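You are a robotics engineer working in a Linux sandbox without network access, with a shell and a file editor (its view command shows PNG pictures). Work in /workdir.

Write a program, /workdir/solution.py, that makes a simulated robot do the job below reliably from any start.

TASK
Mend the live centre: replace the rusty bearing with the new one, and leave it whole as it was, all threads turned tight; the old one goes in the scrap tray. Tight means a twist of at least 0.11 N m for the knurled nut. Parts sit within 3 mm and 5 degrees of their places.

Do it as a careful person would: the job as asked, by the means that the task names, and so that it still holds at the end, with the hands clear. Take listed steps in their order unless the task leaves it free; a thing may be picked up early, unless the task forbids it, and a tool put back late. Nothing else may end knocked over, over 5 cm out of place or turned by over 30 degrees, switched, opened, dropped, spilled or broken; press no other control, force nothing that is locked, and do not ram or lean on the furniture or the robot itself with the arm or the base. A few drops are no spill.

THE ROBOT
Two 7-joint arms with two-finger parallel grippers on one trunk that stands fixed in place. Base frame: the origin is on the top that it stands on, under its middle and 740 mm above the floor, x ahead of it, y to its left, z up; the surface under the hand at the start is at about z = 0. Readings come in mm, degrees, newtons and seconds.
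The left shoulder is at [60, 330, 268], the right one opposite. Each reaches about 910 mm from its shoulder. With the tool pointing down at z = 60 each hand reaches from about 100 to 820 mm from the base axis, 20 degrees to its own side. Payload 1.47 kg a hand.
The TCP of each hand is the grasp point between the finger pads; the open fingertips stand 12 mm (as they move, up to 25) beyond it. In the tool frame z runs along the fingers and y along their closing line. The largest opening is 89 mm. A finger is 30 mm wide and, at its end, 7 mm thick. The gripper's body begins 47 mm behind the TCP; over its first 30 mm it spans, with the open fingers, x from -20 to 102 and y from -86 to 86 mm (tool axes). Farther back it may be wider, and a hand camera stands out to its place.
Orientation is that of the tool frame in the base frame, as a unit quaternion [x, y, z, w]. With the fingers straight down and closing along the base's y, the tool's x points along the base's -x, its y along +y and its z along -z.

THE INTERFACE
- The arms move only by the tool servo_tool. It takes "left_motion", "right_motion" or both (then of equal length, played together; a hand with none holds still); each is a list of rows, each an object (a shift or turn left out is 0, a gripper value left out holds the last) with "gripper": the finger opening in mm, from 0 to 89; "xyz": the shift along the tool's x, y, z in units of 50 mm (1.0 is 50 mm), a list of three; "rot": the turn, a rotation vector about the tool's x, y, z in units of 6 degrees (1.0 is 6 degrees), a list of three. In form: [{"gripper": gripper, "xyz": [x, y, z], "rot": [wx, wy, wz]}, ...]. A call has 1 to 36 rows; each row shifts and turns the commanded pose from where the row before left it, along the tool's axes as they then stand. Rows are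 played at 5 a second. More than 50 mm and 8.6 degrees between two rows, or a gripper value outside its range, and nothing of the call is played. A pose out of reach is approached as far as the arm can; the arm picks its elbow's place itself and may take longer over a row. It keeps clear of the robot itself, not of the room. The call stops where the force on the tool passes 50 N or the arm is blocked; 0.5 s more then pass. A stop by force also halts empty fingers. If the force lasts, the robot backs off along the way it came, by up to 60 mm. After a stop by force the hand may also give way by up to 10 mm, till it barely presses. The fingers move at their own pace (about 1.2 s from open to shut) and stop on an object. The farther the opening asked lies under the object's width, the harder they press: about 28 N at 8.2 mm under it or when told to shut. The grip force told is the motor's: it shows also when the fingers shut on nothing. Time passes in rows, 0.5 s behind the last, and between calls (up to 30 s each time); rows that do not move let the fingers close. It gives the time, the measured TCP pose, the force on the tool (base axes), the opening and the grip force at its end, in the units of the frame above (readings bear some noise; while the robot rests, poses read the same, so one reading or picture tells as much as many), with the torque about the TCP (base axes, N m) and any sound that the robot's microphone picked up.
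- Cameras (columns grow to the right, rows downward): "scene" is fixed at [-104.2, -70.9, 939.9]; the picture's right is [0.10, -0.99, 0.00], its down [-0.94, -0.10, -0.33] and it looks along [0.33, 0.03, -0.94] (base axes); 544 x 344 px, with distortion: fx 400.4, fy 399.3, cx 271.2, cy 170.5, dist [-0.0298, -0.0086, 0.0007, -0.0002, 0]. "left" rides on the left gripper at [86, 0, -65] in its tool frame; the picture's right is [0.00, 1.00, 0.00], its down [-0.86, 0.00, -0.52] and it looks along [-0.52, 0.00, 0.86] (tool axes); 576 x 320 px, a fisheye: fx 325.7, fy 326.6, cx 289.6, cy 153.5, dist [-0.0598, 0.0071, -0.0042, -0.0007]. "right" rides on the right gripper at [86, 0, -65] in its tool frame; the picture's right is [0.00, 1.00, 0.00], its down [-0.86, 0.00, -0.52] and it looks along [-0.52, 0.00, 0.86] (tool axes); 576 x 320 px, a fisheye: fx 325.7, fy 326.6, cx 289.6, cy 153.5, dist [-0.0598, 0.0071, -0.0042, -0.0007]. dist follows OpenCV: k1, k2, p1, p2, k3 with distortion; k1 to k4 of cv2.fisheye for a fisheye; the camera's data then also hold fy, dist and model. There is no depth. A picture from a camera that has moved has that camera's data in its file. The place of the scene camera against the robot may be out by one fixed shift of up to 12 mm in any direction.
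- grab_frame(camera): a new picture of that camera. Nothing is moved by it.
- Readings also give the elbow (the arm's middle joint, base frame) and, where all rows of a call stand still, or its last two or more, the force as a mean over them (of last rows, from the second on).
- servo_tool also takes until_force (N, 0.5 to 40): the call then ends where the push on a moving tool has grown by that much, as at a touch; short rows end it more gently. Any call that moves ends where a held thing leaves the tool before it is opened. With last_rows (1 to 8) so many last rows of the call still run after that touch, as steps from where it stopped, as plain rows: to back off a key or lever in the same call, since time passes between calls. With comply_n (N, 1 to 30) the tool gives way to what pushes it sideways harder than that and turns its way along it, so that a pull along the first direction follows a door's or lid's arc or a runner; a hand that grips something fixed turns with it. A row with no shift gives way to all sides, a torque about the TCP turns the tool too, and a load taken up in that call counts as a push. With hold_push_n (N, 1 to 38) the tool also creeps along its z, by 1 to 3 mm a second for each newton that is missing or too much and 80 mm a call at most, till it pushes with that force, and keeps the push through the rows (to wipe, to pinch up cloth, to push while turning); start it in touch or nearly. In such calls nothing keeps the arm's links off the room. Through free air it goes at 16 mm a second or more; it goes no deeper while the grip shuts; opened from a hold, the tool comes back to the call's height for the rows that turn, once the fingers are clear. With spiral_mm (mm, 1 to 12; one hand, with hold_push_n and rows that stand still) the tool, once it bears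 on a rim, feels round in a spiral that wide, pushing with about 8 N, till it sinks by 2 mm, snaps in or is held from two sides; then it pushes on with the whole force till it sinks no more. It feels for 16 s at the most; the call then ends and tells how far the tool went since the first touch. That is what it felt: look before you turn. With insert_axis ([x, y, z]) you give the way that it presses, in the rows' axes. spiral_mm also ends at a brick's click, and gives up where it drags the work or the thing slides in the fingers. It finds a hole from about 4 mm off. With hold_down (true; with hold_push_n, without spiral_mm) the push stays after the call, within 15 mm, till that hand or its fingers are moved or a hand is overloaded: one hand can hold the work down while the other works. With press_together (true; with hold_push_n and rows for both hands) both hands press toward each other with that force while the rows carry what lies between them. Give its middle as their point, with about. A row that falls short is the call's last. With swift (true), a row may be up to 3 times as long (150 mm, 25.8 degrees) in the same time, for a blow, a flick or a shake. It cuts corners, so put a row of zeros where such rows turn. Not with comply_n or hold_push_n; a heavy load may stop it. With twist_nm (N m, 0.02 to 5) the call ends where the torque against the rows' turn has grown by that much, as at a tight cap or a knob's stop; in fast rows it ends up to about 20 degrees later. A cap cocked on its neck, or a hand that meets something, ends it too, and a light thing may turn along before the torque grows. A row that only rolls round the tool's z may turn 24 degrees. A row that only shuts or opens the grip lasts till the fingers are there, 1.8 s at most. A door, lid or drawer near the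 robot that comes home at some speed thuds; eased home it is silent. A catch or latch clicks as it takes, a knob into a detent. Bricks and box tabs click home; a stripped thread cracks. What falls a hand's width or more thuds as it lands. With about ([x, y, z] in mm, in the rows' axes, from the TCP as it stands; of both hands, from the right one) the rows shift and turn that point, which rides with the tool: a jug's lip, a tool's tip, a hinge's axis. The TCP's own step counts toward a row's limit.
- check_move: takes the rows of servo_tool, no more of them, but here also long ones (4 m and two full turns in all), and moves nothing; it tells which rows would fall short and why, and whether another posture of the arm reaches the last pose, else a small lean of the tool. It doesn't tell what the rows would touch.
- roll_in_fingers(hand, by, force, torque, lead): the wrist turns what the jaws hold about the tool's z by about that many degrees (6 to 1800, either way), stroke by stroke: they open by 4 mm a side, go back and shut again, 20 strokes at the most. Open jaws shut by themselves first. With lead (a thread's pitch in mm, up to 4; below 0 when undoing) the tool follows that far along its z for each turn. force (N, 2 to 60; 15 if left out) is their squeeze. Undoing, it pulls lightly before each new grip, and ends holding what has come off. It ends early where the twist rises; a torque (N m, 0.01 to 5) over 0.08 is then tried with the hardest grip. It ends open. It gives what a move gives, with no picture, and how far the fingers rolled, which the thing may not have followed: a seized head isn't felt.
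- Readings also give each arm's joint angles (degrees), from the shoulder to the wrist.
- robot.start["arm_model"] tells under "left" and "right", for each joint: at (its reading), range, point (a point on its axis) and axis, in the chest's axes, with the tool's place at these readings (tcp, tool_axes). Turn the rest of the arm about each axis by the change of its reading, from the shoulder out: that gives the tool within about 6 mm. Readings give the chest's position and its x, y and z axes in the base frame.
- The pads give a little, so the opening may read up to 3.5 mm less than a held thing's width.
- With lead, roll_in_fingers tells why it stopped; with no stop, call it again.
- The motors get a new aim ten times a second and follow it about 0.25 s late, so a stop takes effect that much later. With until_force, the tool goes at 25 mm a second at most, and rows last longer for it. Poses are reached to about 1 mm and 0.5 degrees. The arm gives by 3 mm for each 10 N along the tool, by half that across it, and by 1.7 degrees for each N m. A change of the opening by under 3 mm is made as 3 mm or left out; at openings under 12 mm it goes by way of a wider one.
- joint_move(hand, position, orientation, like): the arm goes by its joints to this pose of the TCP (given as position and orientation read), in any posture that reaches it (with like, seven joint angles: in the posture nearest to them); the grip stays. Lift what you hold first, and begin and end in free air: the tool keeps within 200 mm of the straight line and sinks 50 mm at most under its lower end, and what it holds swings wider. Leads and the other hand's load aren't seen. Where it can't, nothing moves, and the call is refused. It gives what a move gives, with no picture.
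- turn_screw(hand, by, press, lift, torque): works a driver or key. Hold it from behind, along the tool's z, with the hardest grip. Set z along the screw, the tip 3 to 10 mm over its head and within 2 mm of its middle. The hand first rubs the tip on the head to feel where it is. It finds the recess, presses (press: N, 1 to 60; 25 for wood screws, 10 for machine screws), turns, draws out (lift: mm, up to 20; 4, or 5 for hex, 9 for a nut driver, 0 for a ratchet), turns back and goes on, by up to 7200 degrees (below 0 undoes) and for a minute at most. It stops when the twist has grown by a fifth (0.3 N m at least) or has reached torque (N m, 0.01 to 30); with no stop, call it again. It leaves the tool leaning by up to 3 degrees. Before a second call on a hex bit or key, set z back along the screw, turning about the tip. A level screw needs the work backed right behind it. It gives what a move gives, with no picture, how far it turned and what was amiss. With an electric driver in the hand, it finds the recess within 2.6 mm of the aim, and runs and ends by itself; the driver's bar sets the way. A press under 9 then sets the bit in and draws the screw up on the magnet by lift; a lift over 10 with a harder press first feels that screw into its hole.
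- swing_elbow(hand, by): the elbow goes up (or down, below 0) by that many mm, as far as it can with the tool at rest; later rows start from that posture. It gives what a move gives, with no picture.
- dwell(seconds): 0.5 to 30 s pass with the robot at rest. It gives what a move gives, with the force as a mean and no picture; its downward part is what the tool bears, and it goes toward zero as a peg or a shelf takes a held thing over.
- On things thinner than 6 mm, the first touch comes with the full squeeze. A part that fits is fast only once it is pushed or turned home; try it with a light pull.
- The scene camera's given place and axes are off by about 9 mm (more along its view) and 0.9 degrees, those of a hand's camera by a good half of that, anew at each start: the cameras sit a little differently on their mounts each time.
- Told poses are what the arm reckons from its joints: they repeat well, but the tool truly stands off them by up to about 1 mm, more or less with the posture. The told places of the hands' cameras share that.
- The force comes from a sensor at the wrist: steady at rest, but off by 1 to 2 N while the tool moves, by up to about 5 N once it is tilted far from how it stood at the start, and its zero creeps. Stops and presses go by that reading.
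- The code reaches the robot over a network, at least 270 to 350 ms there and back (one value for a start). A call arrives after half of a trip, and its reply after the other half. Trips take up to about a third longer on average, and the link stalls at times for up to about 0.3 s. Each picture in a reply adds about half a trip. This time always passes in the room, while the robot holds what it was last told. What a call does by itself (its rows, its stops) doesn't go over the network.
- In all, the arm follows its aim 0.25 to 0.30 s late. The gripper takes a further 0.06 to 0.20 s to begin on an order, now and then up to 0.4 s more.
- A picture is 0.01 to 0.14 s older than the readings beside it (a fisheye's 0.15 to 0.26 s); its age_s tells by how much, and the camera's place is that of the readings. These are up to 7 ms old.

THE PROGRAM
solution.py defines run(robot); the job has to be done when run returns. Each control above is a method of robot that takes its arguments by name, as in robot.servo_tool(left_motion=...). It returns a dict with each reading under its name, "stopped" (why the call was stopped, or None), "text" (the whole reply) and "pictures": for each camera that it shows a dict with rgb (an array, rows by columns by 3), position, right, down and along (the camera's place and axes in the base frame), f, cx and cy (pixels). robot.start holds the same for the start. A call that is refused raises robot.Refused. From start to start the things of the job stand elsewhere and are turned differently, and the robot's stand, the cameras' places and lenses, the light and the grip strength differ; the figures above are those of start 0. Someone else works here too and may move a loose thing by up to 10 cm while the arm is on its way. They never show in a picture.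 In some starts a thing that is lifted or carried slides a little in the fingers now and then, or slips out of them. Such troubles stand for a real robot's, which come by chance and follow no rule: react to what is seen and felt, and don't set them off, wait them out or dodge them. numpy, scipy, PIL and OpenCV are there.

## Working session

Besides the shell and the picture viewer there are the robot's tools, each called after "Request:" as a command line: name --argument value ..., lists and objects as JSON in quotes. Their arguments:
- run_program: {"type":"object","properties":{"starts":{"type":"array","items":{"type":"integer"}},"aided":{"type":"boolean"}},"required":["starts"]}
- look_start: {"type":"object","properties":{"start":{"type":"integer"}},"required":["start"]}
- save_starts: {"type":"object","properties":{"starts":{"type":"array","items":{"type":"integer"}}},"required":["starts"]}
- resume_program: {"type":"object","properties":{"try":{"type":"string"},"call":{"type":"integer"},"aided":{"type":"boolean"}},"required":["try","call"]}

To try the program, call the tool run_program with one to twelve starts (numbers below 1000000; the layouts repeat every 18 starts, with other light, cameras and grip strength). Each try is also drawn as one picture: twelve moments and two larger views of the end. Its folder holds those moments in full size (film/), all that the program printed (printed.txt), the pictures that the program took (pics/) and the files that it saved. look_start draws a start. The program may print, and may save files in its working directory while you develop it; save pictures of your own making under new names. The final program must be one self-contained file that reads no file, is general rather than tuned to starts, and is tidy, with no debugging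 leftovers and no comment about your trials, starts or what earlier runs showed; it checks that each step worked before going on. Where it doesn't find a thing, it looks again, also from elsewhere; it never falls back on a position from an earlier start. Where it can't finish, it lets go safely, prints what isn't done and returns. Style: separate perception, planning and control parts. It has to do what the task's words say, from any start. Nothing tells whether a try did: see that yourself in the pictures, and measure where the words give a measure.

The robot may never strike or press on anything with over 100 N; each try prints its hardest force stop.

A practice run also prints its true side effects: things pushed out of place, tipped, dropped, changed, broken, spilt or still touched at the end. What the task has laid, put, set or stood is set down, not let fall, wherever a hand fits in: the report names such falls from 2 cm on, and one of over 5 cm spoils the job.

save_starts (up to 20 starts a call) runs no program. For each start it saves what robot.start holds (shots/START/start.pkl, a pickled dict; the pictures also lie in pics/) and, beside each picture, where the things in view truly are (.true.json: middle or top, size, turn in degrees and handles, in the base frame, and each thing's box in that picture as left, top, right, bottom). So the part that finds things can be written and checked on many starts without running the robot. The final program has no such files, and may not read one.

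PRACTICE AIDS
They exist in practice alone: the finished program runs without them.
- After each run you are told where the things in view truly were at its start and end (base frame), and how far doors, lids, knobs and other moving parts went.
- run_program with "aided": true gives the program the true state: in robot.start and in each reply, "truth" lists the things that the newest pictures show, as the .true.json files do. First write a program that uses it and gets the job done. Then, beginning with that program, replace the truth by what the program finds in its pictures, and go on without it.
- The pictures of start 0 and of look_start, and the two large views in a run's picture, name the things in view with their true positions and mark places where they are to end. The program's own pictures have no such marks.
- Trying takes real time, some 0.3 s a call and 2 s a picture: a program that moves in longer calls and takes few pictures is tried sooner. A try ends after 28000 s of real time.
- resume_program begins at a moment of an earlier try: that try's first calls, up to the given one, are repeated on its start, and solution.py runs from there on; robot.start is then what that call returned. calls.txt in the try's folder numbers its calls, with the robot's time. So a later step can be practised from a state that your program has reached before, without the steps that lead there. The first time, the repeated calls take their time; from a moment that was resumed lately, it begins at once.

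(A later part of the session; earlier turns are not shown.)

```bash
cd /workdir && cat src/a_model.py src/c_planning.py
```

```text
"""Mend the live centre: strip it, scrap the rusty bearing, rebuild it with the new one.

The file has five parts: the model of the things, perception, planning, control and the job.
Lengths are in mm, angles in degrees, forces in N and torques in N m.
"""
import math
from contextlib import suppress
from dataclasses import dataclass, replace

import cv2
import numpy as np
from scipy.optimize import least_squares
from scipy.spatial.transform import Rotation

# ======================================================================================
# Model: the things of the job and the hand
# ======================================================================================

UP = np.array([0.0, 0.0, 1.0])


def unit(vector):
    return vector / np.maximum(np.linalg.norm(vector, axis=-1, keepdims=True), 1e-9)


def wrap(angle):
    return (angle + 180) % 360 - 180


def direction(angle):
    """Level unit vector(s) at the given compass angle(s)."""
    angle = np.radians(angle)
    return np.stack([np.cos(angle), np.sin(angle), np.zeros_like(angle)], -1)


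def bearing_of(vector):
    """Compass angle(s) of the given vector(s)."""
    return np.degrees(np.arctan2(vector[..., 1], vector[..., 0]))


def at_height(point, height):
    return np.array([point[0], point[1], height], float)


def level_distance(a, b):
    return np.linalg.norm((np.asarray(a)[..., :2] - np.asarray(b)[..., :2]), axis=-1)


def turn_matrix(rotation_vector):
    return cv2.Rodrigues(np.radians(np.asarray(rotation_vector, float)))[0]


def axes_along(axis):
    """The shortest turn that takes the vertical to the given axis."""
    hinge = np.cross(UP, axis)
    hinge = unit(hinge) if np.linalg.norm(hinge) > 1e-6 else np.array([1.0, 0.0, 0.0])
    return turn_matrix(hinge * math.degrees(math.acos(np.clip(axis[2], -1, 1))))


@dataclass(frozen=True)
class Place:
    """Where a round part is: its middle and the direction of its axis."""
    middle: np.ndarray
    axis: np.ndarray

    @property
    def tilt(self):
        return math.degrees(math.acos(np.clip(self.axis[2], -1, 1)))


def least_rise(colour):
    """How far up a face must point to show this colour: bare steel mirrors the mat unless it faces the lights."""
    return {None: 2.0, 'steel': 0.6}.get(colour, -2.0)


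@dataclass(frozen=True)
class Outline:
    """Points on the sharp rims of a body, each with its tangent and the normals of the two faces
    that meet there. A point is 'sure' to show while one of them is in view and shows its colour."""
    points: np.ndarray
    tangents: np.ndarray
    normals: np.ndarray
    least_rises: np.ndarray

    @staticmethod
    def of_profile(profile, count=24):
        """From the corners (radius, height, colour of the next face) of a turned body, top first."""
        radial = direction(np.arange(count) * 360 / count)
        faces = [(unit((a[1] - b[1]) * radial + (b[0] - a[0]) * UP), least_rise(a[2]))
                 for a, b in zip(profile, profile[1:])]
        rims = []
        for index, (radius, height, _) in enumerate(profile):
            meeting = faces[max(index - 1, 0)], faces[min(index, len(faces) - 1)]
            rims.append(Outline(radius * radial + height * UP, np.cross(UP, radial),
                                np.stack([face[0] for face in meeting], 1),
                                np.tile([face[1] for face in meeting], (count, 1))))
        return Outline.join([rim for rim, corner in zip(rims, profile) if corner[0] > 0])

    @staticmethod
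    def join(outlines):
        return Outline(*(np.concatenate(arrays) for arrays in
                         zip(*((o.points, o.tangents, o.normals, o.least_rises) for o in outlines))))

    def moved(self, shift, axes=np.eye(3)):
        return Outline(self.points @ axes.T + shift, self.tangents @ axes.T, self.normals @ axes.T, self.least_rises)

    def only(self, keep):
        return Outline(self.points[keep], self.tangents[keep], self.normals[keep], self.least_rises[keep])


class Part:
    """A round part of the live centre. Its own frame lies in its middle, z along its axis."""

    def __init__(self, name, width, seat, colour, profile, tips=2.0, symmetric=True, one_way=False):
        self.name, self.width, self.seat, self.colour = name, width, seat, colour
        self.tips = tips            # how far above its underside the fingertips end
        self.symmetric = symmetric  # it looks the same from both ends
        self.one_way = one_way      # it fits only the right way up
        self.radius = width / 2
        self.height = profile[0][1]
        self.profile = [(radius, height - self.height / 2, face) for radius, height, face in profile]
        self.outline = Outline.of_profile(self.profile)
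        radial, share = direction(np.arange(27) * 360 / 27), np.tile([[0.25], [0.5], [0.75]], (9, 1))
        self.skin = [((a[0] + share * (b[0] - a[0])) * radial + (a[1] + share * (b[1] - a[1])) * UP,
                      unit((a[1] - b[1]) * radial + (b[0] - a[0]) * UP), a[2])
                     for a, b in zip(self.profile, self.profile[1:]) if a[2]]  # points, normals and colour of each face

    def depth(self, axis):
        """How far its lowest point lies under its middle when its axis points this way."""
        side = math.sqrt(max(0.0, 1 - axis[2] ** 2))
        return max(radius * side - height * axis[2] for radius, height, _ in self.profile)

    def oriented(self, place, last):
        """Where looks don't tell its ends apart, it is taken to point the way nearest to how it last did."""
        turned = self.symmetric and self.one_way and place.axis @ last.axis < 0
        return Place(place.middle, -place.axis) if turned else place

    def seated(self, spindle):
        return Place(at_height(spindle, self.seat + self.height / 2), UP)


def ring_profile(bore, radius, height, colour):
    return [(bore, height, colour), (radius, height, colour), (radius, 0, colour), (bore, 0, None)]


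NEW = Part('new bearing', 32, 50, 'steel', ring_profile(7.8, 15.8, 12, 'steel'))
RUSTY = Part('rusty bearing', 32, 50, 'rust', ring_profile(7.8, 15.7, 12, 'rust'))
SLEEVE = Part('brass sleeve', 24, 62, 'brass', ring_profile(7.8, 11.9, 14, 'brass'))
SEALED = Part('sealed bearing', 35, 76, 'blue',
              [(7.5, 11, None), (10.2, 11, 'blue'), (15, 11, None), (17.5, 11, 'steel'),
               (17.5, 0, None), (15, 0, 'blue'), (10.2, 0, None), (7.5, 0, None)])
CONE = Part('steel cone', 57, 51, 'steel',
            [(7.8, 47, 'steel'), (17.6, 47, 'steel'), (28.5, 27.7, 'steel'), (28.5, 0, 'steel'), (18, 0, None)],
            tips=4.0, symmetric=False, one_way=True)
NUT = Part('knurled nut', 27, 99, 'black', ring_profile(5.8, 13.1, 16, 'black'), tips=2.5, one_way=True)

# The fixed stand: plate, bolts, flange, collar and shaft. Solids are (radius, bottom, top).
PLATE_SIZE, PLATE_TOP = (124, 96), 10
BOLTS, BOLT_RADIUS, BOLT_TOP = (50, 36), 5.5, 14
FLANGE_RADIUS, COLLAR_RADIUS = 32, 22
STAND_SOLIDS = [(FLANGE_RADIUS, 10, 14), (COLLAR_RADIUS, 14, 50), (7.5, 50, 98), (5, 98, 111.5)]
SHOULDER_TOP, TIP_TOP = 98, 111.5
THREAD_PITCH, THREAD_LENGTH = 1.5, 10
TRAY_SIZE, TRAY_FLOOR, TRAY_TOP = (140, 100), 4, 28

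FULL_OPENING = 89
COLUMN_RADIUS = 68  # the robot keeps this far from the axis of its columns
FINGER_HALF_WIDTH = 15
CAMERA_OFFSET = 86


def finger_reach(opening):
    """How far the fingertips stand beyond the TCP: the fingers ride on swinging links."""
    return math.sqrt(55 ** 2 - (35.465 - (FULL_OPENING - opening) / 2) ** 2) - 30.04


def tool_axes(heading, lean=0.0):
    """Axes of a hand that points down with its camera toward `heading`. It leans about its closing
    line, the camera's side rising for a lean above zero."""
    level = direction(np.asarray(heading, float))
    cos, sin = (f(np.radians(lean))[..., None] for f in (np.cos, np.sin))
    x, z = cos * level + sin * UP, sin * level - cos * UP
    return np.stack([x, np.cross(z, x), z], -1)


@dataclass(frozen=True)
class Pose:
    """A pose of the hand with its closing line level."""
    tcp: np.ndarray
    heading: float
    lean: float = 0.0

    @property
    def axes(self):
        return tool_axes(self.heading, self.lean)

    def shifted(self, shift):
        return replace(self, tcp=self.tcp + shift)

    def at_height(self, height):
        return replace(self, tcp=at_height(self.tcp, height))

    def is_like(self, other):
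        return (abs(wrap(self.heading - other.heading)) <= 15 and abs(self.lean - other.lean) <= 8
                and np.linalg.norm(self.tcp - other.tcp) <= 45)


@dataclass(frozen=True)
class Hold:
    """A part in the fingers. `place` is where it is in the tool frame, `sight` where the camera sees it."""
    part: Part
    place: Place
    sight: Place = None

    @property
    def by_faces(self):
        """Whether the fingers press on its two faces instead of across its width."""
        return abs(self.place.axis[1]) > 0.7

    @property
    def width(self):
        return self.part.height if self.by_faces else self.part.width

    @property
    def upright_lean(self):
        """The lean of the hand at which the part stands upright; zero where no lean does that."""
        return 0.0 if self.by_faces else math.degrees(math.atan2(self.place.axis[0], -self.place.axis[2]))

    def pose_for(self, middle, heading, lean):
        """The pose of the hand that puts the middle of the part at the given point."""
        return Pose(middle - tool_axes(heading, lean) @ self.place.middle, heading, lean)


@dataclass(frozen=True)
class Rectangle:
    middle: np.ndarray
    angle: float
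    size: tuple

    def distance(self, points):
        """Level distance from its border, below zero inside."""
        offset = np.asarray(points)[..., :2] - self.middle[:2]
        sides = direction(np.array([self.angle, self.angle + 90.0]))[:, :2]
        excess = np.abs(offset @ sides.T) - np.array(self.size) / 2
        return np.linalg.norm(np.maximum(excess, 0), axis=-1) + np.minimum(excess.max(-1), 0)


# ======================================================================================
# Planning: where the hands can go, and by which way
# ======================================================================================

HEADINGS = np.arange(0.0, 360, 10)
MAX_TWIST = 135         # of the hand against its arm; the last joint ends not far beyond
LEAN_RANGE = (-25, 50)  # beyond it the camera or the wrist comes down on the bench
CLUTTER_TOP = 275       # the things on the bench are lower than this
PUSH_OPENING = 14


class Linkage:
    """The geometry of one arm."""
    FLANGE, WRIST_OFFSET, WRIST_RADIUS, WRIST_RANGE = 247, 76, 60, (135, 632)

    def __init__(self, start, name):
        model = start['arm_model'][name]
        chest, axes = np.array(start['chest position']), np.array(start['chest axes'])
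        self.rest = np.array(model['at'])
        self.points, self.hinges = np.array(model['point']) @ axes + chest, unit(np.array(model['axis']) @ axes)
        self.tcp = np.array(model['tcp']) @ axes + chest
        self.tool = Rotation.from_matrix((np.array(model['tool_axes']) @ axes).T).as_matrix()
        self.shoulder = self.points[1]
        self.inward = self.hinges[0][2]  # the compass sense in which the first joint counts
        outward = float(bearing_of(self.tcp - self.shoulder))
        self.home_swing = self.inward * outward  # the hand starts in free air, this far inward from straight ahead
        self.home = Pose(at_height(self.shoulder + 350 * direction(outward), 400), outward)

    def forward(self, joints):
        tcp, axes = self.tcp, self.tool
        for point, hinge, angle in reversed(list(zip(self.points, self.hinges, joints - self.rest))):
            turn = turn_matrix(hinge * angle)
            tcp, axes = point + turn @ (tcp - point), turn @ axes
        return tcp, axes

    def twist(self, tcp, heading):
        return wrap(heading - bearing_of(tcp - self.shoulder))

    def wrist(self, tcps, axes):
        along = axes[..., 2]
        flange = tcps - self.FLANGE * along - self.shoulder
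        return self.shoulder + flange - self.WRIST_OFFSET * unit(flange - along * (flange * along).sum(-1, keepdims=True))

    def slack(self, tcps, axes):
        """How far the wrist is from the ends of its reach; below zero out of reach."""
        distance = np.linalg.norm(self.wrist(tcps, axes) - self.shoulder, axis=-1)
        return np.minimum(distance - self.WRIST_RANGE[0], self.WRIST_RANGE[1] - distance)

    def slack_above(self, point, height):
        return self.slack(np.asarray(point) * (1, 1, 0) + height * UP, tool_axes(0.0))

    def sweep(self, start, goal, count=12):
        """Poses from start to goal that go round the arm's own column and keep its twist in range."""
        def polar(pose):
            offset = pose.tcp - self.shoulder
            return np.array([np.hypot(*offset[:2]), bearing_of(offset), offset[2], self.twist(pose.tcp, pose.heading), pose.lean])

        return [Pose(self.shoulder + radius * direction(angle) + height * UP, angle + twist, lean)
                for radius, angle, height, twist, lean in np.linspace(polar(start), polar(goal), count + 1)[1:]]


def ready_posture(swing):
    """Joint angles with the hand high over the bench and pointing down, the arm swung inward by this much."""
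    return np.array([swing, -22, 0, 106, 0, 96, 0.0])


def folded_posture(swing):
    """Joint angles with the hand drawn up and in, and the bulge of the shoulder turned away from the bench."""
    first = min(swing + 160, 105)
    return np.array([first, -6, swing - first, 40, 0, 140 + 6 * math.cos(math.radians(swing - first)), 0])


def hand_discs(opening):
    """Discs (x, y, z, radius in the tool frame) that cover fingers, body, wrist and camera."""
    tip, half = finger_reach(opening), opening / 2
    finger = [(-10, 4, tip, 5), (0, 4, tip, 5), (10, 4, tip, 5), (-7, 8, tip - 18, 9), (7, 8, tip - 18, 9),
              (0, 14, tip - 40, 18), (0, 22, -40, 22)]
    return np.array([(x, side * (half + y), z, radius) for side in (-1, 1) for x, y, z, radius in finger] +
                    [(0, 0, -47, 22), (0, 0, -80, 45), (0, 0, -100, 58), (0, 0, -200, 60),
                     (CAMERA_OFFSET, 0, -47, 26), (65, 0, -90, 30)])


def approach_opening(thing):
    """The opening with which the fingers go round a part, or round a hold on it."""
    return thing.width + 16


def grasp_hold(part, lean):
    """How an upright part is to sit in fingers with this lean, their lowest corner short of its underside."""
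    up = tool_axes(0.0, lean).T @ UP
    tip = np.array([0, 0, finger_reach(part.width)])
    corner = tip - np.sign(up[0]) * np.array([FINGER_HALF_WIDTH, 0, 0])
    contact = tip + (corner - tip) * np.interp(abs(lean), (0, 10, 25, 40), (0, 0.35, 0.35, 0.6))
    return Hold(part, Place(contact + up * (part.height / 2 - part.tips - (contact - corner) @ up), up))


def grasp_pose(part, place, heading, lean, width):
    """The pose that takes a loose part with the fingers this far apart."""
< truncated lines 346-382 >
...  found += [(cylinder(column, COLUMN_RADIUS), math.inf) for column in self.columns]
        found += [(cylinder(place.middle, part.radius + 3 * (place.tilt > 10)), place.middle[2] + part.depth(-place.axis))
                  for part, place in self.loose.items() if part not in without]
        found += [(cylinder(point, 15), 15) for point in self.blocked]
        if stand:
            found += [(self.stand.plate.distance, PLATE_TOP)]
            found += [(cylinder(self.stand.middle, radius), top) for radius, _, top in STAND_SOLIDS]
            found += [(cylinder(self.stand.middle, part.radius), part.seat + part.height)
                      for part in self.stack if part not in without]
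        return found

    def clearance(self, linkage, tcps, axes, opening, hold=None, headroom=1.0, **which):
        """The least level distance between hand or wrist and anything that reaches up or down to them."""
        discs = hand_discs(opening)
        centres = tcps[..., None, :] + np.einsum('...ij,dj->...di', axes, discs[:, :3])
        radii = discs[:, 3]
        bottoms = centres[..., 2] - radii * np.abs(axes[..., 2, 0])[..., None]
        bodies = [(linkage.wrist(tcps, axes), linkage.WRIST_RADIUS, linkage.WRIST_RADIUS)]
        if hold:
            bodies.append((tcps + axes @ hold.place.middle, hold.part.radius, hold.part.depth(unit(hold.place.axis * (1, 1, -1)))))
        for middles, radius, depth in bodies:
            centres, radii = np.concatenate([centres, middles[..., None, :]], -2), np.append(radii, radius)
            bottoms = np.concatenate([bottoms, middles[..., 2:] - depth], -1)
        rooms = [np.where(bottoms < top + headroom, distance(centres) - radii, 500) for distance, top in self.obstacles(**which)]
        if self.parked_hand is not None:
            rooms.append(np.where(centres[..., 2] + 130 > self.parked_hand[2], level_distance(centres, self.parked_hand) - 110 - radii, 500))
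        return np.min(rooms, (0, -1))

    # ---- poses

    def costs(self, linkage, now, tcps, headings, leans, opening, **which):
        """What each pose costs: tight room and a twisted or stretched arm weigh most. Out of reach is infinite."""
        axes = tool_axes(headings, np.broadcast_to(leans, np.shape(headings)))
        room, slack = self.clearance(linkage, tcps, axes, opening, **which), linkage.slack(tcps, axes)
        twist = linkage.twist(tcps, headings)
        cost = (2 * np.maximum(16 - room, 0) + 20 * np.maximum(2 - room, 0) + 0.5 * np.maximum(25 - slack, 0)
                + 0.3 * np.maximum(np.abs(twist) - 95, 0) + 0.05 * np.abs(twist - linkage.twist(now.tcp, now.heading)))
        for end in self.dead_ends:
            cost += 60 * (np.linalg.norm(tcps - end.tcp, axis=-1) < 40) * (np.abs(wrap(2 * (headings - end.heading))) < 50)
        return np.where((slack > 0) & (np.abs(twist) <= MAX_TWIST) & (room > -25), cost, math.inf)

    @staticmethod
    def ranked(poses, costs, count=5):
        """The cheapest poses that differ from each other."""
        chosen = []
        for index in np.argsort(costs)[:min(600, np.isfinite(costs).sum())]:
            pose = poses(index)
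            if not any(map(pose.is_like, chosen)):
                chosen.append(pose)
                if len(chosen) == count:
                    break
        return chosen

    def viewpoints(self, linkage, now, target, height, heading=None, opening=FULL_OPENING):
        """Poses from which the camera has the target well in view, best first."""
        options = grid(around(200, 25), around(200, 25), HEADINGS[::2])
        offsets, headings = options * (1, 1, 0), options[:, 2]
        tcps = at_height(target, height) + offsets
        ahead = ((offsets * direction(headings)).sum(-1) + CAMERA_OFFSET) / (height + 65)
        aside = np.abs((offsets * direction(headings + 90)).sum(-1)) / (height + 65)
        cost = self.costs(linkage, now, tcps, headings, 0.0, opening) + 20 * aside + 25 * np.abs(ahead - 0.42)
        if heading is not None:
            cost += 0.4 * np.abs(wrap(headings - heading))
        cost[(ahead < 0.18) | (ahead > 0.9) | (aside > 0.6)] = math.inf
        return self.ranked(lambda i: Pose(tcps[i], headings[i]), cost)

    def grasps(self, linkage, now, part, place, lean):
        """Poses that take a loose part, best first. It is taken across its width: an upright part at the given lean,
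        any other so that leaning the hand brings it as near upright as it goes. Where room is short, it may be
        taken at another lean, off the middle of the pads or, if it lies on its side, by its faces."""
        along = bearing_of(place.axis) + np.array([0, 180.0])
        ways = [(part.width, HEADINGS if place.tilt < 8 or place.tilt > 165 else along)]
        if 60 < place.tilt < 120:
            ways.append((part.height, along + 90))
        poses, costs = [], []
        for width, headings in ways:
            options, extra = [], []
            for heading, own in grid(headings, np.union1d([LEAN_RANGE[0], -10, 0, 10, 20, 30, 40], [lean])):
                pose = grasp_pose(part, place, heading, own, width)
                hold = hold_from(part, place, pose)
                left_over = abs(wrap(hold.upright_lean - np.clip(hold.upright_lean, *LEAN_RANGE)))
                cost = 140 if hold.by_faces else 35 * (abs(hold.upright_lean - lean) > 3) + left_over
                for offset in (0, -5, 5, -10, 10):
                    options.append(pose.shifted(offset * direction(heading)))
                    extra.append(cost + 0.3 * abs(own - lean) + 0.4 * offset ** 2 + 2 * abs(offset))
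            tcps, headings, leans = (np.array([getattr(pose, key) for pose in options]) for key in ('tcp', 'heading', 'lean'))
            poses += options
            costs.append(self.costs(linkage, now, tcps, headings, leans, width + 16, without=[part]) + extra)
        return self.ranked(poses.__getitem__, np.concatenate(costs))

    def layings(self, linkage, now, hold, spots, spot_costs):
        """Poses that set the held part down on one of the spots (points on a floor), best first."""
        lean = float(np.clip(hold.upright_lean, *LEAN_RANGE))
        best = np.argsort(spot_costs)[:min(250, np.isfinite(spot_costs).sum())]
        index, headings = grid(best, HEADINGS).T
        index = index.astype(int)
        axes = tool_axes(headings, np.full_like(headings, lean))
        tcps = spots[index] + hold.part.depth(tool_axes(0.0, lean) @ hold.place.axis) * UP - axes @ hold.place.middle
        cost = self.costs(linkage, now, tcps, headings, lean, approach_opening(hold.part), without=[hold.part]) + spot_costs[index]
        twists = np.abs(linkage.twist(tcps, headings))
        cost += 0.5 * np.abs(twists - 90) if hold.by_faces else 0.01 * abs(lean) * twists * (abs(lean) > 25)
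        return self.ranked(lambda i: Pose(tcps[i], headings[i], lean), cost)

    def free_layings(self, linkage, now, hold, near, taker, lean):
        """The same for roomy spots on the mat, near a point, from which the taker can take the part at this lean."""
        part, spots = hold.part, at_height(near, 0) + grid(around(480, 12), around(480, 12), [0])
        room = np.min([distance(spots) for distance, _ in self.obstacles(without=[part])], 0) - part.radius
        slack = np.min([arm.slack_above(spots, height) for arm in (linkage, taker) for height in (25, 110)], 0)
        cost = 0.12 * level_distance(spots, near) + 0.8 * np.maximum(55 - room, 0) + 0.4 * np.maximum(50 - slack, 0)
        cost += 0.2 * np.maximum(130 - self.to_clutter(spots), 0)
        cost += 0.4 * np.maximum(220 - np.min([level_distance(spots, column) for column in self.columns], 0), 0)
        if hold.by_faces or abs(hold.upright_lean) > 25:  # leaning far needs room
            cost += 0.3 * np.maximum(430 - level_distance(spots, linkage.shoulder), 0) + 0.3 * np.maximum(120 - room, 0)
        cost[(room < 22) | (slack < 8) | (self.tray.distance(spots) < 0)] = math.inf
        best = np.argsort(cost)[:500]
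        headings = np.tile(HEADINGS[::2], (len(best), 1))
        tcps = spots[best, None] + part.height / 2 * UP - tool_axes(headings, np.full_like(headings, lean)) @ grasp_hold(part, lean).place.middle
        retaking = self.costs(taker, now, tcps, headings, lean, approach_opening(part), without=[part]).min(1)
        return self.layings(linkage, now, hold, spots[best], cost[best] + 2 * np.minimum(retaking, 200))

    def tray_layings(self, linkage, now, hold):
        spots = at_height(self.tray.middle, TRAY_FLOOR) + grid(around(60, 6), around(60, 6), [0])
        room = -self.tray.distance(spots) - hold.part.radius
        return self.layings(linkage, now, hold, spots, np.where(room > 14, 0.3 * level_distance(spots, self.tray.middle), math.inf))

    def push_path(self, linkage, now, part):
        """Poses for nearly shut fingers that push a part along the tray's outer wall and past its corner; None if there is no room."""
        tray, middle = self.tray, self.loose[part].middle
        sides = zip(tray.angle + np.arange(0.0, 360, 90), TRAY_SIZE * 2, TRAY_SIZE[::-1] * 2)
        angle, depth, length = max(sides, key=lambda side: (middle - tray.middle) @ direction(side[0]) - side[1] / 2)
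        outward = direction(angle)
        lane = at_height(tray.middle + (depth / 2 + FINGER_HALF_WIDTH + 3) * outward, 3 + finger_reach(PUSH_OPENING))
        paths = []
        for way in direction(angle + np.array([90, -90])):
            behind = (middle - lane) @ way - part.radius - 30
            tcps = lane + np.linspace(behind, length / 2 + 15, 6)[:, None] * way
            tcps = np.vstack([tcps[0] + 10 * outward, tcps])
            for heading in (angle, angle + 180):
                ahead = np.vstack([tcps, tcps[-1] + 2 * part.radius * way])
                cost = self.costs(linkage, now, ahead, np.full(len(ahead), heading), 0.0, PUSH_OPENING, without=[part]).max()
                paths.append((cost - 0.3 * behind, [Pose(tcp, heading) for tcp in tcps]))
        cost, path = min(paths, key=lambda entry: entry[0])
        return path if cost < 150 else None

    def spindle_window(self, linkage, part, lean, margin=3):
        """The widest run of headings at which the hand can work on this part of the stack."""
        headings = bearing_of(self.stand.middle - linkage.shoulder) + np.arange(-110.0, 111, 5)
        axes = tool_axes(headings, np.full_like(headings, lean))
        low = part.seated(self.stand.middle).middle - axes @ grasp_hold(part, lean).place.middle
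        high = low + (TIP_TOP + 12 - part.seat) * UP
        good = np.all([(self.clearance(linkage, tcps, axes, part.width + 10, stand=False) > margin) & (linkage.slack(tcps, axes) > 0)
                       for tcps in (low, high)], 0)
        runs = [run for run in np.split(np.arange(len(good)), np.nonzero(np.diff(good))[0] + 1) if good[run[0]]]
        return headings[max(runs, key=len, default=[])]

    def working_lean(self, linkage):
        """The least lean at which the hand has room at the spindle; None if it has none."""
        for lean in (0.0, -10.0, -15.0, -20.0, 10.0):
            if len(self.spindle_window(linkage, NUT, lean)) >= 13 and len(self.spindle_window(linkage, CONE, lean)) >= 3:
                return lean
        return None

    def spindle_poses(self, linkage, now, hold, bottom):
        """Poses that hold the part upright on the spindle's axis with its underside at this height."""
        window = self.spindle_window(linkage, hold.part, hold.upright_lean, margin=0)
        middle = at_height(self.stand.middle, bottom + hold.part.height / 2)
        poses = [hold.pose_for(middle, heading, hold.upright_lean) for heading in window]
        if not poses:
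            return []
        cost = self.costs(linkage, now, np.array([pose.tcp for pose in poses]), window, hold.upright_lean,
                          approach_opening(hold.part), stand=False)
        return self.ranked(poses.__getitem__, cost + 0.06 * np.abs(window - window.mean()))

    # ---- routes

    def routes(self, linkage, start, goal, opening, hold=None):
        """Ways from one pose to another, clear and low ones first: up, round by a via point, and down."""
        def room_along(poses):
            tcps, axes = np.array([pose.tcp for pose in poses]), np.array([pose.axes for pose in poses])
            return self.clearance(linkage, tcps, axes, opening, hold, headroom=6), linkage.slack(tcps, axes)

        needed = min(10.0, room_along([start, goal])[0].min() - 1)
        lowest = min(start.tcp[2], goal.tcp[2])
        heights = {max(start.tcp[2], goal.tcp[2])} | {h for h in (110, 160, 220, 310) if h > lowest}
        middle = linkage.sweep(start, goal, 2)[0]
        turns = [linkage.twist(pose.tcp, pose.heading) for pose in (start, goal)]
        detours = [np.zeros(3)] + [size * direction(angle) for size in (70, 150) for angle in np.arange(0.0, 360, 45)]
        options = sorted(((height, detour, share) for height in heights for detour in detours for share in (0.5, 0, 1)),
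                         key=lambda option: abs(option[0] - max(start.tcp[2], goal.tcp[2])) + np.linalg.norm(option[1]) + 40 * (option[2] != 0.5))
        tight = []
        for height, detour, share in options:
            tcp = at_height(middle.tcp + detour, height)
            via = Pose(tcp, bearing_of(tcp - linkage.shoulder) + np.interp(share, (0, 1), turns), np.interp(share, (0, 1), (start.lean, goal.lean)))
            first, last = (pose.at_height(max(height, pose.tcp[2])) for pose in (start, goal))
            legs = [[first], linkage.sweep(first, via, 6) + linkage.sweep(via, last, 6), [goal]]
            room, slack = room_along(linkage.sweep(start, first, 3) + legs[1] + linkage.sweep(last, goal, 3))
            if slack.min() > -8 and room.min() >= needed:
                yield legs
            elif slack.min() > -8 and room.min() > min(needed, 0.0) - 4:
                tight.append((room.min(), legs))
        yield from (legs for _, legs in sorted(tight, key=lambda entry: -entry[0]))

    def roomy_posture(self, linkage, joints, opening, hold):
        """The ready posture that the arm gets to from these joint angles with the most room."""
        def room(posture):
            tcps, axes = map(np.array, zip(*map(linkage.forward, np.linspace(joints, posture, 12))))
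            return self.clearance(linkage, tcps, axes, opening, hold, headroom=30).min()

        return max((ready_posture(linkage.home_swing + turn) for turn in (0, -15, 15, -30, 30)), key=room)

    def parking_swing(self, linkage):
        """How far outward the folded arm can swing while its hand stays over the bench."""
        discs, swing = hand_discs(FULL_OPENING), linkage.home_swing
        while swing > -80:
            tcp, axes = linkage.forward(folded_posture(swing - 5))
            if (self.to_wall(tcp + discs[:, :3] @ axes.T) < discs[:, 3]).any():
                break
            swing -= 5
        return swing
```

```bash
cd /workdir && sed -n 95,145p src/c_planning.py; cat src/d_control.py
```

```text
    contact = tip + (corner - tip) * np.interp(abs(lean), (0, 10, 25, 40), (0, 0.35, 0.35, 0.6))
    return Hold(part, Place(contact + up * (part.height / 2 - part.tips - (contact - corner) @ up), up))


def grasp_pose(part, place, heading, lean, width):
    """The pose that takes a loose part with the fingers this far apart."""
    if place.tilt < 8:
        return grasp_hold(part, lean).pose_for(place.middle, heading, lean)
    axes = tool_axes(heading, lean)
    tip = place.middle + 0.6 * part.radius * axes[:, 2]
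    lowest = tip[2] - FINGER_HALF_WIDTH * abs(axes[2, 0])
    rise = max(0.0, place.middle[2] - part.depth(place.axis) + 2 - lowest)
    return Pose(tip + rise * UP - finger_reach(width) * axes[:, 2], heading, lean)


def hold_from(part, place, pose):
    """How the part will sit in the fingers when they shut on it at this pose."""
    axis = place.axis @ pose.axes
    axis = unit(axis * ((0, 1, 0) if abs(axis[1]) > 0.7 else (1, 0, 1)))
    if not part.one_way and abs(wrap(math.degrees(math.atan2(axis[0], -axis[2])) - np.mean(LEAN_RANGE))) > 90:
        axis = -axis
    return Hold(part, Place((place.middle - pose.tcp) @ pose.axes * (1, 0, 1), axis))


class Planner(Scene):
    """Picks poses, places and routes that keep clear of what is in the scene."""

    def __init__(self, *scene):
        super().__init__(*scene)
        self.parked_hand = None  # where the idle hand hangs
        self.blocked = []        # points on the bench where something unseen was felt
        self.dead_ends = []      # poses that a hand was stopped on its way to

    # ---- free room

    def obstacles(self, without=(), stand=True):
        """(distance function, top) for everything that is in the way."""
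        def cylinder(middle, radius):
            return lambda points: level_distance(points, middle) - radius

        found = [(self.to_clutter, CLUTTER_TOP), (self.to_wall, math.inf),
                 (lambda points: np.abs(self.tray.distance(points) + 1.5) - 1.5, TRAY_TOP)]
        found += [(cylinder(column, COLUMN_RADIUS), math.inf) for column in self.columns]
        found += [(cylinder(place.middle, part.radius + 3 * (place.tilt > 10)), place.middle[2] + part.depth(-place.axis))
                  for part, place in self.loose.items() if part not in without]
        found += [(cylinder(point, 15), 15) for point in self.blocked]
        if stand:
            found += [(self.stand.plate.distance, PLATE_TOP)]
            found += [(cylinder(self.stand.middle, radius), top) for radius, _, top in STAND_SOLIDS]
            found += [(cylinder(self.stand.middle, part.radius), part.seat + part.height)
                      for part in self.stack if part not in without]


# ======================================================================================
# Control: moving one arm and feeling with it
# ======================================================================================

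class Setback(Exception):
    """A step didn't work, but may be tried again."""


class Stopped(Setback):
    """A move in what seemed free air ended early."""


class Slipped(Setback):
    """The held part left the fingers."""


class Arm:
    """One arm. It keeps track of the commanded pose, since the robot takes relative rows only."""
    SIDE_STIFFNESS = 6.5  # N per mm
    STILL = [{}, {}]

    def __init__(self, robot, name):
        self.robot, self.name = robot, name
        self.linkage, self.camera = Linkage(robot.start, name), Camera()
        self.hold = None
        self.parked = False
        self._read(robot.start)
        self._aim = self.tcp, self.axes

    def _read(self, reply):
        self.tcp, self.force, self.torque, self.joints, self.opening = (
            np.array(reply[f'{self.name}_{key}'], float) for key in
            ('position', 'contact_force', 'ft_torque', 'joint angles', 'opening'))
        self.axes = Rotation.from_quat(reply[f'{self.name}_orientation']).as_matrix()

    @property
    def pose(self):
        return Pose(self.tcp, float(bearing_of(self.axes[:, 0])), math.degrees(math.asin(self.axes[2, 0])))

    @property
    def aimed(self):
        """The commanded pose; under load it differs from the measured one."""
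        tcp, axes = self._aim
        return Pose(tcp, float(bearing_of(axes[:, 0])), math.degrees(math.asin(axes[2, 0])))

    @property
    def winding(self):
        """To which side the wrist is wound: 1 for anticlockwise seen from above, else -1."""
        return 1 if self.linkage.inward * self.joints[6] < 0 else -1

    @property
    def bent_back(self):
        """Whether the wrist has gone over to its other side, where it has little range."""
        return self.joints[5] < 0 or abs(self.joints[4]) > 110

    @property
    def held_place(self):
        return Place(self.tcp + self.axes @ self.hold.place.middle, self.axes @ self.hold.place.axis)

    @property
    def held_bottom(self):
        return self.held_place.middle[2] - self.hold.part.depth(self.held_place.axis)

    def look(self):
        picture = self.robot.grab_frame(camera=self.name)['pictures'][self.name]
        return View(picture, self.camera, self.tcp, self.axes, float(self.opening), self.hold)

    # ---- rows

    def _rows(self, poses, step, turn_step=8.4):
        """Rows that lead from the commanded pose through the poses in steps of at most this size."""
        (tcp, axes), rows = self._aim, []
        for pose in poses:
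            shift, turn = pose.tcp - tcp, Rotation.from_matrix(axes.T @ pose.axes).as_rotvec(degrees=True)
            count = max(1, math.ceil(np.linalg.norm(shift) / step - 1e-6), math.ceil(np.linalg.norm(turn) / turn_step))
            for _ in range(count):
                rows.append({'xyz': (shift @ axes / count / 50).tolist(), 'rot': (turn / count / 6).tolist()})
                axes = axes @ turn_matrix(turn / count)
            tcp = pose.tcp
        return rows

    def play(self, rows, **options):
        """Play rows and tell whether they were stopped. Raises Slipped if the held part is gone."""
        for first in range(0, len(rows), 36):
            reply = self.robot.servo_tool(**{f'{self.name}_motion': rows[first:first + 36]}, **options)
            self._read(reply)
            tcp, axes = self._aim
            for row in rows[first:first + 36]:
                tcp = tcp + axes @ (50 * np.array(row.get('xyz', (0, 0, 0))))
                axes = axes @ turn_matrix(6 * np.array(row.get('rot', (0, 0, 0))))
            lost_track = reply['stopped'] or np.linalg.norm(tcp - self.tcp) > 12
            self._aim = (self.tcp, self.axes) if lost_track else (tcp, axes)
            if self.hold and ('left the tool' in (reply['stopped'] or '') or self.opening < self.hold.width - 7):
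                raise Slipped(f'the {self.hold.part.name} slipped out of the fingers')
            if lost_track:
                return True
        return False

    def _resync(self, share):
        """In free air the measured pose scatters about the commanded one: let the record follow it."""
        tcp, axes = self._aim
        turn = Rotation.from_matrix(axes.T @ self.axes).as_rotvec(degrees=True)
        self._aim = tcp + share * (self.tcp - tcp), axes @ turn_matrix(share * turn)

    # ---- moves in free air

    def can_pass(self, poses):
        """Ask the robot whether it can go through these poses."""
        reply = self.robot.check_move(**{f'{self.name}_motion': self._rows(poses, 1000, 90)[:36]})
        return not any('short' in key for key in reply)

    def follow(self, legs):
        """Go along the legs (lists of poses) with a halt between them; gently when something is held."""
        rows, (start, aim) = [], (self._aim, self._aim)
        for leg in legs:
            if len(leg) > 1 or np.linalg.norm(leg[0].tcp - aim[0]) > 1 or leg is legs[-1]:
                rows += self._rows(leg, 20 if self.hold else 35) + [{}]
                self._aim = aim = leg[-1].tcp, leg[-1].axes
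        self._aim = start
        stopped, goal = self.play(rows + [{}]), legs[-1][-1]
        if stopped or np.linalg.norm(self.tcp - goal.tcp) > 6 or np.trace(self.axes.T @ goal.axes) < 2.995:
            self._resync(1)
            raise Stopped(f'the {self.name} hand did not get where it was sent')
        self._resync(0.5)

    def move(self, pose):
        self.follow([[pose]])

    def settle(self, pose, tolerance=0.45):
        """Go to a pose nearby and correct the last fraction of a millimetre."""
        for _ in range(4):
            self.move(pose)
            if level_distance(self.tcp, pose.tcp) < tolerance:
                break

    def assume(self, posture):
        """Go by the joints to a posture, in stages so short that the hand keeps to its arc."""
        start = self.joints
        count = max(1, math.ceil(max(np.abs(posture - start)[:6].max(), abs((posture - start)[[0, 2]].sum())) / 50))
        for joints in np.linspace(start, posture, count + 1)[1:]:
            tcp, axes = self.linkage.forward(joints)
            try:
                reply = self.robot.joint_move(hand=self.name, position=tcp.tolist(), like=joints.tolist(),
                                              orientation=Rotation.from_matrix(axes).as_quat().tolist())
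            except self.robot.Refused:
                return
            self._read(reply)
            self._resync(1)
            if reply['stopped']:
                raise Stopped(f'the {self.name} arm met something')

    # ---- moves in touch

    def feel(self, poses, step, turn_step=8.4, **options):
        """Go through the poses where a touch is expected; tells whether the move was stopped."""
        return self.play(self._rows(poses, step, turn_step) + self.STILL, **options)

    def lower(self, distance, step=1.0, force=3.0):
        """Go straight down, or up for a distance below zero, till a touch; tells whether there was one."""
        goal = self.aimed.shifted(-distance * UP)
        stopped = self.feel([goal], step, until_force=force)
        if (self.tcp[2] - goal.tcp[2]) * np.sign(distance) > 2.2:  # a touch in the last row is not told as a stop
            self._resync(1)
            return True
        return stopped

    def yield_sideways(self, zero):
        """Give way to a level force that has built up since the force read `zero`; returns the shift."""
        shift = (self.force - zero) * (1, 1, 0) / self.SIDE_STIFFNESS
        if np.linalg.norm(shift) < 0.35:
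            return np.zeros(3)
        self.feel([self.aimed.shifted(shift)], 1.0)
        return shift

    # ---- fingers

    def open(self, opening):
        self.hold = None
        if abs(self.opening - opening) > 2:
            self.play([{'gripper': float(opening)}, {}])

    def shut_on(self, hold):
        """Shut the fingers with their full squeeze, and check by the opening that they have the part."""
        self.play([{'gripper': max(0.0, hold.width - 14.0)}] + self.STILL)
        if not -4.5 < self.opening - hold.width < 2.5:
            found = float(self.opening)
            self.open(approach_opening(hold.part))
            raise Setback(f'the fingers shut to {found:.0f} mm, not on the {hold.part.name}')
        self.hold = hold
```

```bash
cd /workdir && sed -n 1,380p src/e_job.py
```

```text
# ======================================================================================
# The job
# ======================================================================================

SURVEY_HEIGHT = 400
HOVER = 60             # height of the fingertips while the hand looks at a loose part
ABOVE_TIP = TIP_TOP + 9
PLAINLY_SEEN, WELL_SEEN, FAINTLY_SEEN = 0.92, 0.78, 0.5
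SNUG_TORQUE, TIGHT_TORQUE, LEAST_TORQUE = 0.08, 0.20, 0.15


class GiveUp(Exception):
    """The job can't be finished."""


class Job:
    def __init__(self, robot):
        self.robot = robot
        self.arms = [Arm(robot, name) for name in ('left', 'right')]
        self.plan = self.worker = self.active = None
        self.lean = 0.0
        self.lost = {}       # part -> the place where it was last known to be
        self.missed = set()  # parts that the fingers looked for on the spindle in vain
        self.overview = []   # pictures of the whole bench
        self.steps = [('find the live centre and the scrap tray', self.survey),
                      ('measure the spindle', self.measure_spindle),
                      ('find the new bearing', self.find_new),
                      *((f'take off the {part.name}', lambda part=part: self.strip(part)) for part in (NUT, CONE, SEALED, SLEEVE)),
                      ('lay the rusty bearing in the scrap tray', self.scrap),
                      *((f'fit the {part.name}', lambda part=part: self.fit(part)) for part in (NEW, SLEEVE, SEALED, CONE)),
                      ('screw the knurled nut tight', self.fasten),
                      ('see that the rusty bearing lies in the tray', self.check_tray)]

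    def run(self):
        try:
            while self.steps:
                self.attempt(*self.steps[0])
                self.steps.pop(0)
        except GiveUp as reason:
            print(f'Stopped: {reason}. Not done: {"; ".join(name for name, _ in self.steps)}.')
        else:
            print('The live centre is mended and the rusty bearing lies in the scrap tray.')
        finally:
            self.withdraw()

    def attempt(self, name, step, tries=8):
        """Each step starts from what is known to be where, so it can simply be tried again."""
        for _ in range(tries):
            try:
                return step()
            except (Setback, self.robot.Refused) as setback:
                print(f'Trying to {name}: {setback}.')
                self.back_off(isinstance(setback, Slipped))
        raise GiveUp(f'could not {name}')

    def back_off(self, slipped):
        """After a setback: note a lost part, and rise clear of whatever the hand is at."""
        arm = self.active
        if arm is None:
            return
        if slipped:
            part = arm.hold.part
            self.lost[part] = arm.held_place
            self.plan.remove(part)
            arm.open(approach_opening(part))
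        try:
            self.rise(arm)
        except Slipped:
            self.back_off(True)
        except Setback as setback:
            print(f'Backing off: {setback}.')

    def rise(self, arm):
        """Straight up till fingers and held part are above the spindle, if near it, else above the loose parts."""
        lowest = min(arm.tcp[2] - finger_reach(arm.opening), arm.held_bottom if arm.hold else math.inf)
        height = ABOVE_TIP if level_distance(arm.tcp, self.plan.stand.middle) < 70 else HOVER
        if lowest < height - 3:
            if arm.hold and arm.lower(lowest - height, step=4, force=20):
                part = arm.hold.part
                self.lost[part] = arm.held_place
                arm.open(approach_opening(part))
                self.rise(arm)
                raise Setback(f'the {part.name} is stuck')
            arm.move(arm.aimed if arm.hold else arm.aimed.shifted((height - lowest) * UP))

    def withdraw(self):
        """Leave with empty hands, clear of everything."""
        arm = self.active
        for _ in range(3):
            try:
                if arm and arm.hold:
                    self.lay_aside(arm)
                if arm:
                    self.rise(arm)
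                    self.go(arm, [arm.linkage.home])
                return
            except (Setback, GiveUp, self.robot.Refused) as setback:
                self.back_off(isinstance(setback, Slipped))

    # ---- getting about

    def other(self, arm):
        return self.arms[1 - self.arms.index(arm)]

    def lean_of(self, arm):
        return self.lean if arm is self.worker else 0.0

    def go(self, arm, poses, above=0.0):
        """Travel to the first of the poses that the robot can get to, stopping `above` it. Returns that pose."""
        self.use(arm)
        if arm.bent_back:
            self.straighten(arm)
        for pose in poses:
            stop = pose.shifted(above * UP)
            for legs, _ in zip(self.plan.routes(arm.linkage, arm.aimed, stop, float(arm.opening), arm.hold), range(3)):
                if arm.can_pass([*legs[0], *legs[1], stop, pose]):
                    try:
                        arm.follow(legs)
                    except Stopped:
                        self.plan.dead_ends.append(pose)
                        raise
                    return pose
        if poses:
            self.straighten(arm)
        raise Setback(f'the {arm.name} hand finds no way to where it is needed')

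    def straighten(self, arm):
        """Rise as far as the arm can, and bring its joints back to their usual posture."""
        rises = (arm.aimed.at_height(height) for height in (300, 240, 180, 130) if height > arm.tcp[2])
        arm.move(next((pose for pose in rises if arm.can_pass([pose])), arm.aimed))
        arm.assume(self.plan.roomy_posture(arm.linkage, arm.joints, float(arm.opening), arm.hold))

    def use(self, arm):
        """Make this the arm that moves: the other one is folded up and swung out of its way."""
        if arm is self.active and not arm.parked:
            return
        idle = self.other(arm)
        if not idle.parked:
            if idle is self.active:
                self.go(idle, [idle.linkage.home])
            idle.assume(folded_posture(idle.linkage.home_swing))
            idle.assume(folded_posture(self.plan.parking_swing(idle.linkage)))
            idle.parked, self.plan.parked_hand = True, idle.tcp
        if arm.parked:
            arm.assume(folded_posture(arm.linkage.home_swing))
            arm.assume(ready_posture(arm.linkage.home_swing))
            arm.parked = False
        self.active = arm
        if arm is not self.worker and not arm.camera.calibrated:
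            with suppress(Setback):
                self.study_stand(arm)

    def arm_for(self, point, preferred):
        """The preferred arm if it reaches a thing lying at this point, else the one that does best."""
        def slack(arm):
            return min(arm.linkage.slack_above(point, height) for height in (25, 85))

        return preferred if slack(preferred) > 3 else max(self.arms, key=slack)

    def view_of(self, arm, target, height, heading=None):
        self.go(arm, self.plan.viewpoints(arm.linkage, arm.pose, target, height, heading, float(arm.opening)))
        return arm.look()

    # ---- finding things

    def survey(self):
        """Look round from above with both hands, map the bench and choose the arm that does the work."""
        bench, views = BenchMap(), []
        for arm in self.arms:
            arm.open(FULL_OPENING)
            views += self.look_round(arm, arm.pose.at_height(SURVEY_HEIGHT))
        for view in views:
            bench.add(view)
        plate, plate_score = bench.find_rectangle(views, 'grey', PLATE_TOP, PLATE_SIZE)
        tray, tray_score = bench.find_rectangle(views, 'red', TRAY_TOP / 2, TRAY_SIZE)
        if min(plate_score, tray_score) < 0.45:
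            for arm in self.arms:
                arm.move(arm.pose.shifted(40 * unit((arm.linkage.shoulder - arm.tcp) * (1, 1, 0)) * (level_distance(arm.tcp, arm.linkage.shoulder) > 300)))
            raise Setback('the live centre or the tray is not in sight')
        self.plan = Planner(bench, Stand(plate.middle, plate.angle), tray, [arm.linkage.shoulder for arm in self.arms])
        self.overview = views
        able = [arm for arm in self.arms if self.plan.working_lean(arm.linkage) is not None]
        if not able:
            raise GiveUp('neither hand has room at the spindle')
        self.worker = min(able, key=lambda arm: abs(level_distance(arm.linkage.shoulder, plate.middle) - 430))

    @staticmethod
    def look_round(arm, pose):
        """Pictures all round, taken while the hand turns on the spot."""
        outward = float(bearing_of(pose.tcp - arm.linkage.shoulder))
        arm.move(replace(pose, heading=arm.pose.heading))
        views = []
        for twist in arm.winding * np.array([120, 60, 0, -60, -120]):
            with suppress(Stopped):  # a picture from short of the pose serves as well
                arm.move(Pose(pose.tcp, outward + twist))
            views.append(arm.look())
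        return views

    def study_stand(self, arm):
        """Look at the stand from all round, from high up and then from close by. Its place, which is
        returned, is fitted together with the mount of this arm's camera."""
        stand, stack, views, sense = self.plan.stand, self.plan.stack, [], arm.winding
        outward = float(bearing_of(stand.middle - arm.linkage.shoulder))
        for height, span, twists in ((260, 24, (110, 0, -110)), (150, 8, (-110, -40, 110, 40))):
            views += [self.view_of(arm, stand.middle, height, outward + sense * twist) for twist in twists]
            fits = [(view, *align_stand(view, stand, stack, span)) for view in views]
            sightings = [(view, seen) for view, seen, quality in fits if quality > 0.45]
            if len(sightings) < 0.65 * len(views):
                raise Setback('the live centre is not recognised from close by')
            stand, quality = calibrate(arm.camera, sightings, stack)
        if quality < 0.5:
            raise Setback('the pictures of the live centre do not agree')
        return stand

    def measure_spindle(self):
        self.use(self.worker)
        self.plan.stand = self.study_stand(self.worker)
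        self.lean = self.plan.working_lean(self.worker.linkage)
        if self.lean is None:
            raise GiveUp('the hand has no room at the spindle')

    def find_new(self):
        place, quality = best_of(find_lying([view], NEW, self.plan) for view in self.overview)
        if quality < WELL_SEEN:
            place = self.search_bench(NEW, self.plan.stand.middle)
        if place is None:
            raise Setback('the new bearing is nowhere to be seen')
        self.plan.loose[NEW] = place

    def spot(self, views, part, **where):
        """The likeliest place of a loose part in the pictures, upright or not, and its quality."""
        place, quality = find_lying(views, part, self.plan, **where)
        if quality < PLAINLY_SEEN:
            other, other_quality = find_lying(views, part, self.plan, resting_axes(part), **where)
            if other_quality > quality + 0.04:
                return other, other_quality
        return place, quality

    def inspect(self, part, guess):
        """Look closely at a guessed place, from two sides if the part seems to be there. Returns place and quality."""
        arm = self.arm_for(guess.middle, self.active)
        views = [self.view_of(arm, guess.middle, 150)]
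        place, quality = self.spot(views, part, near=guess.middle, within=45)
        if quality < FAINTLY_SEEN - 0.1:
            return place, quality
        twist = arm.linkage.twist(arm.tcp, arm.pose.heading)
        views.append(self.view_of(arm, place.middle, 150, arm.pose.heading - math.copysign(100, twist)))
        return self.spot(views, part, near=place.middle, within=25)

    def search_views(self, point):
        """Pictures of the bench in a widening search about a point."""
        for height in (200, 300):
            arm = self.arm_for(point, self.active)
            outward = float(bearing_of(point - arm.linkage.shoulder))
            for twist in sorted((-120, 0, 120), key=lambda t: abs(t - arm.linkage.twist(arm.tcp, arm.pose.heading))):
                yield self.view_of(arm, point, height, outward + twist)
        for arm in (self.active, self.other(self.active)):
            for swing in (45, -10):
                tcp = at_height(arm.linkage.shoulder + 360 * direction(arm.linkage.inward * swing), SURVEY_HEIGHT)
                if self.plan.to_wall(tcp) > 100:
                    pose = self.go(arm, [Pose(tcp, arm.linkage.inward * swing)])
                    yield from self.look_round(arm, pose)

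    def search_bench(self, part, point):
        """The place of a part on the bench, or None. A doubtful find counts only once the search is over."""
        finds = []
        for view in self.search_views(point):
            for _ in range(2):
                guess, quality = self.spot([view], part, apart_from=[old for old, _ in finds])
                if quality < FAINTLY_SEEN + 0.1:
                    break
                try:
                    place, quality = self.inspect(part, guess)
                except Setback:
                    place, quality = guess, 0.0
                if quality > WELL_SEEN:
                    return place
                finds.append((guess.middle, (place, quality)))
        place, quality = best_of(fit for _, fit in finds)
        return place if quality > FAINTLY_SEEN + 0.1 else None

    def find(self, part):
        """Find a part that is not where it was known to be: on the spindle or anywhere on the bench."""
        plan, last = self.plan, self.lost[part]
        self.active.open(FULL_OPENING)
        plan.remove(part)
        by_spindle = level_distance(last.middle, plan.stand.middle) < (130 if last.middle[2] > SHOULDER_TOP else 25)
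        on_shaft = by_spindle and part not in self.missed and self.see_on_shaft(part)
        place = None if on_shaft else self.search_bench(part, last.middle)
        if place:
            plan.loose[part] = part.oriented(place, last)
        elif by_spindle:
            plan.stack.append(part)
        else:
            raise Setback(f'the {part.name} is nowhere to be seen')
        self.missed.discard(part)
        del self.lost[part]

    def see_on_shaft(self, part):
        """The place of the part on the spindle if it is seen there, else None. Bare steel can pass for the spindle itself."""
        arm, stand = self.worker, self.plan.stand
        place, quality = find_on_shaft(self.view_of(arm, stand.middle, 165), part, stand)
        return place if quality > (0.62 if part.colour == 'steel' else 0.35) else None

    def find_tray(self, arm):
        """See where the tray is now; it may have been moved."""
        plan = self.plan
        for height, turn in ((170, None), (260, 0), (260, 120), (260, -120)):
            heading = None if turn is None else float(bearing_of(plan.tray.middle - arm.linkage.shoulder)) + turn
            view = self.view_of(arm, plan.tray.middle, height, heading)
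            tray, score = plan.bench.find_rectangle([view], 'red', TRAY_TOP / 2, TRAY_SIZE, near=plan.tray.middle)
            if score > 0.3:
                plan.tray = tray
            if score > 0.55:
                return
        raise Setback('the tray is not in sight')

    # ---- taking and laying

    def pick(self, part, preferred):
        """Take a loose part off the bench, with the preferred arm if it reaches. Returns the arm."""
        plan = self.plan
        for _ in range(6):
            place = plan.loose[part]
            arm = self.arm_for(place.middle, preferred)
            self.use(arm)
            if place.tilt >= 8 and 0 < plan.tray.distance(place.middle) < part.radius + 10 and self.push_clear(part):
                continue
            arm.open(approach_opening(part))
            pose = self.go(arm, plan.grasps(arm.linkage, arm.pose, part, place, self.lean_of(arm)), above=HOVER)
            seen = self.see_again(arm.look(), part, place)
            if seen is None:
                self.lost[part] = plan.loose.pop(part)
                raise Setback(f'the {part.name} is no longer where it was')
            plan.loose[part] = seen
            if level_distance(seen.middle, place.middle) < 4:
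                self.take(arm, part, seen, pose.shifted(seen.middle - place.middle))
                return arm
        raise Setback(f'the {part.name} does not stay put')

    def push_clear(self, part):
        """Get a part that has rolled against the tray away from it. Tells whether a hand found room to."""
        self.find_tray(self.active)
        for arm in (self.active, self.other(self.active)):
            path = self.plan.push_path(arm.linkage, arm.pose, part)
            if path:
                self.use(arm)
                arm.open(PUSH_OPENING)
                self.go(arm, path[:1], above=HOVER)
                self.lost[part] = replace(self.plan.loose.pop(part), middle=path[-1].tcp)
                if not arm.lower(HOVER, step=4, force=5):
                    arm.feel(path[1:], 4, until_force=10)
                self.rise(arm)
                self.find(part)
                return True
        return False

    def take(self, arm, part, place, pose):
        """From above the pose, go down round the part at this place, shut the fingers and lift it."""
        plan = self.plan
        arm.open(approach_opening(hold_from(part, place, pose)))
        arm.settle(pose.shifted(max(part.depth(place.axis) + part.depth(-place.axis) + 5, TRAY_TOP + 2) * UP), tolerance=0.7)
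        if arm.lower(arm.aimed.tcp[2] - pose.tcp[2], step=2.5, force=5) and arm.tcp[2] > pose.tcp[2] + 2.5:
            plan.dead_ends.append(pose)
            raise Setback(f'the fingers met something on their way to the {part.name}')
        arm.shut_on(hold_from(part, place, arm.pose))
        plan.remove(part)
        self.lost.pop(part, None)
        arm.hold, _ = learn_hold(arm.look(), arm.hold, plan.stand)
        self.rise(arm)

    def see_again(self, view, part, place):
        """A fresh fix of a part that was last seen at this place."""
        if place.tilt >= 8:
            seen, quality = fit_lying([view], part, place, self.plan)
            return seen if quality > FAINTLY_SEEN - 0.1 else None
        for within, least in ((10, FAINTLY_SEEN + 0.1), (160, WELL_SEEN)):
            seen, quality = find_lying([view], part, self.plan, near=place.middle, within=within)
```

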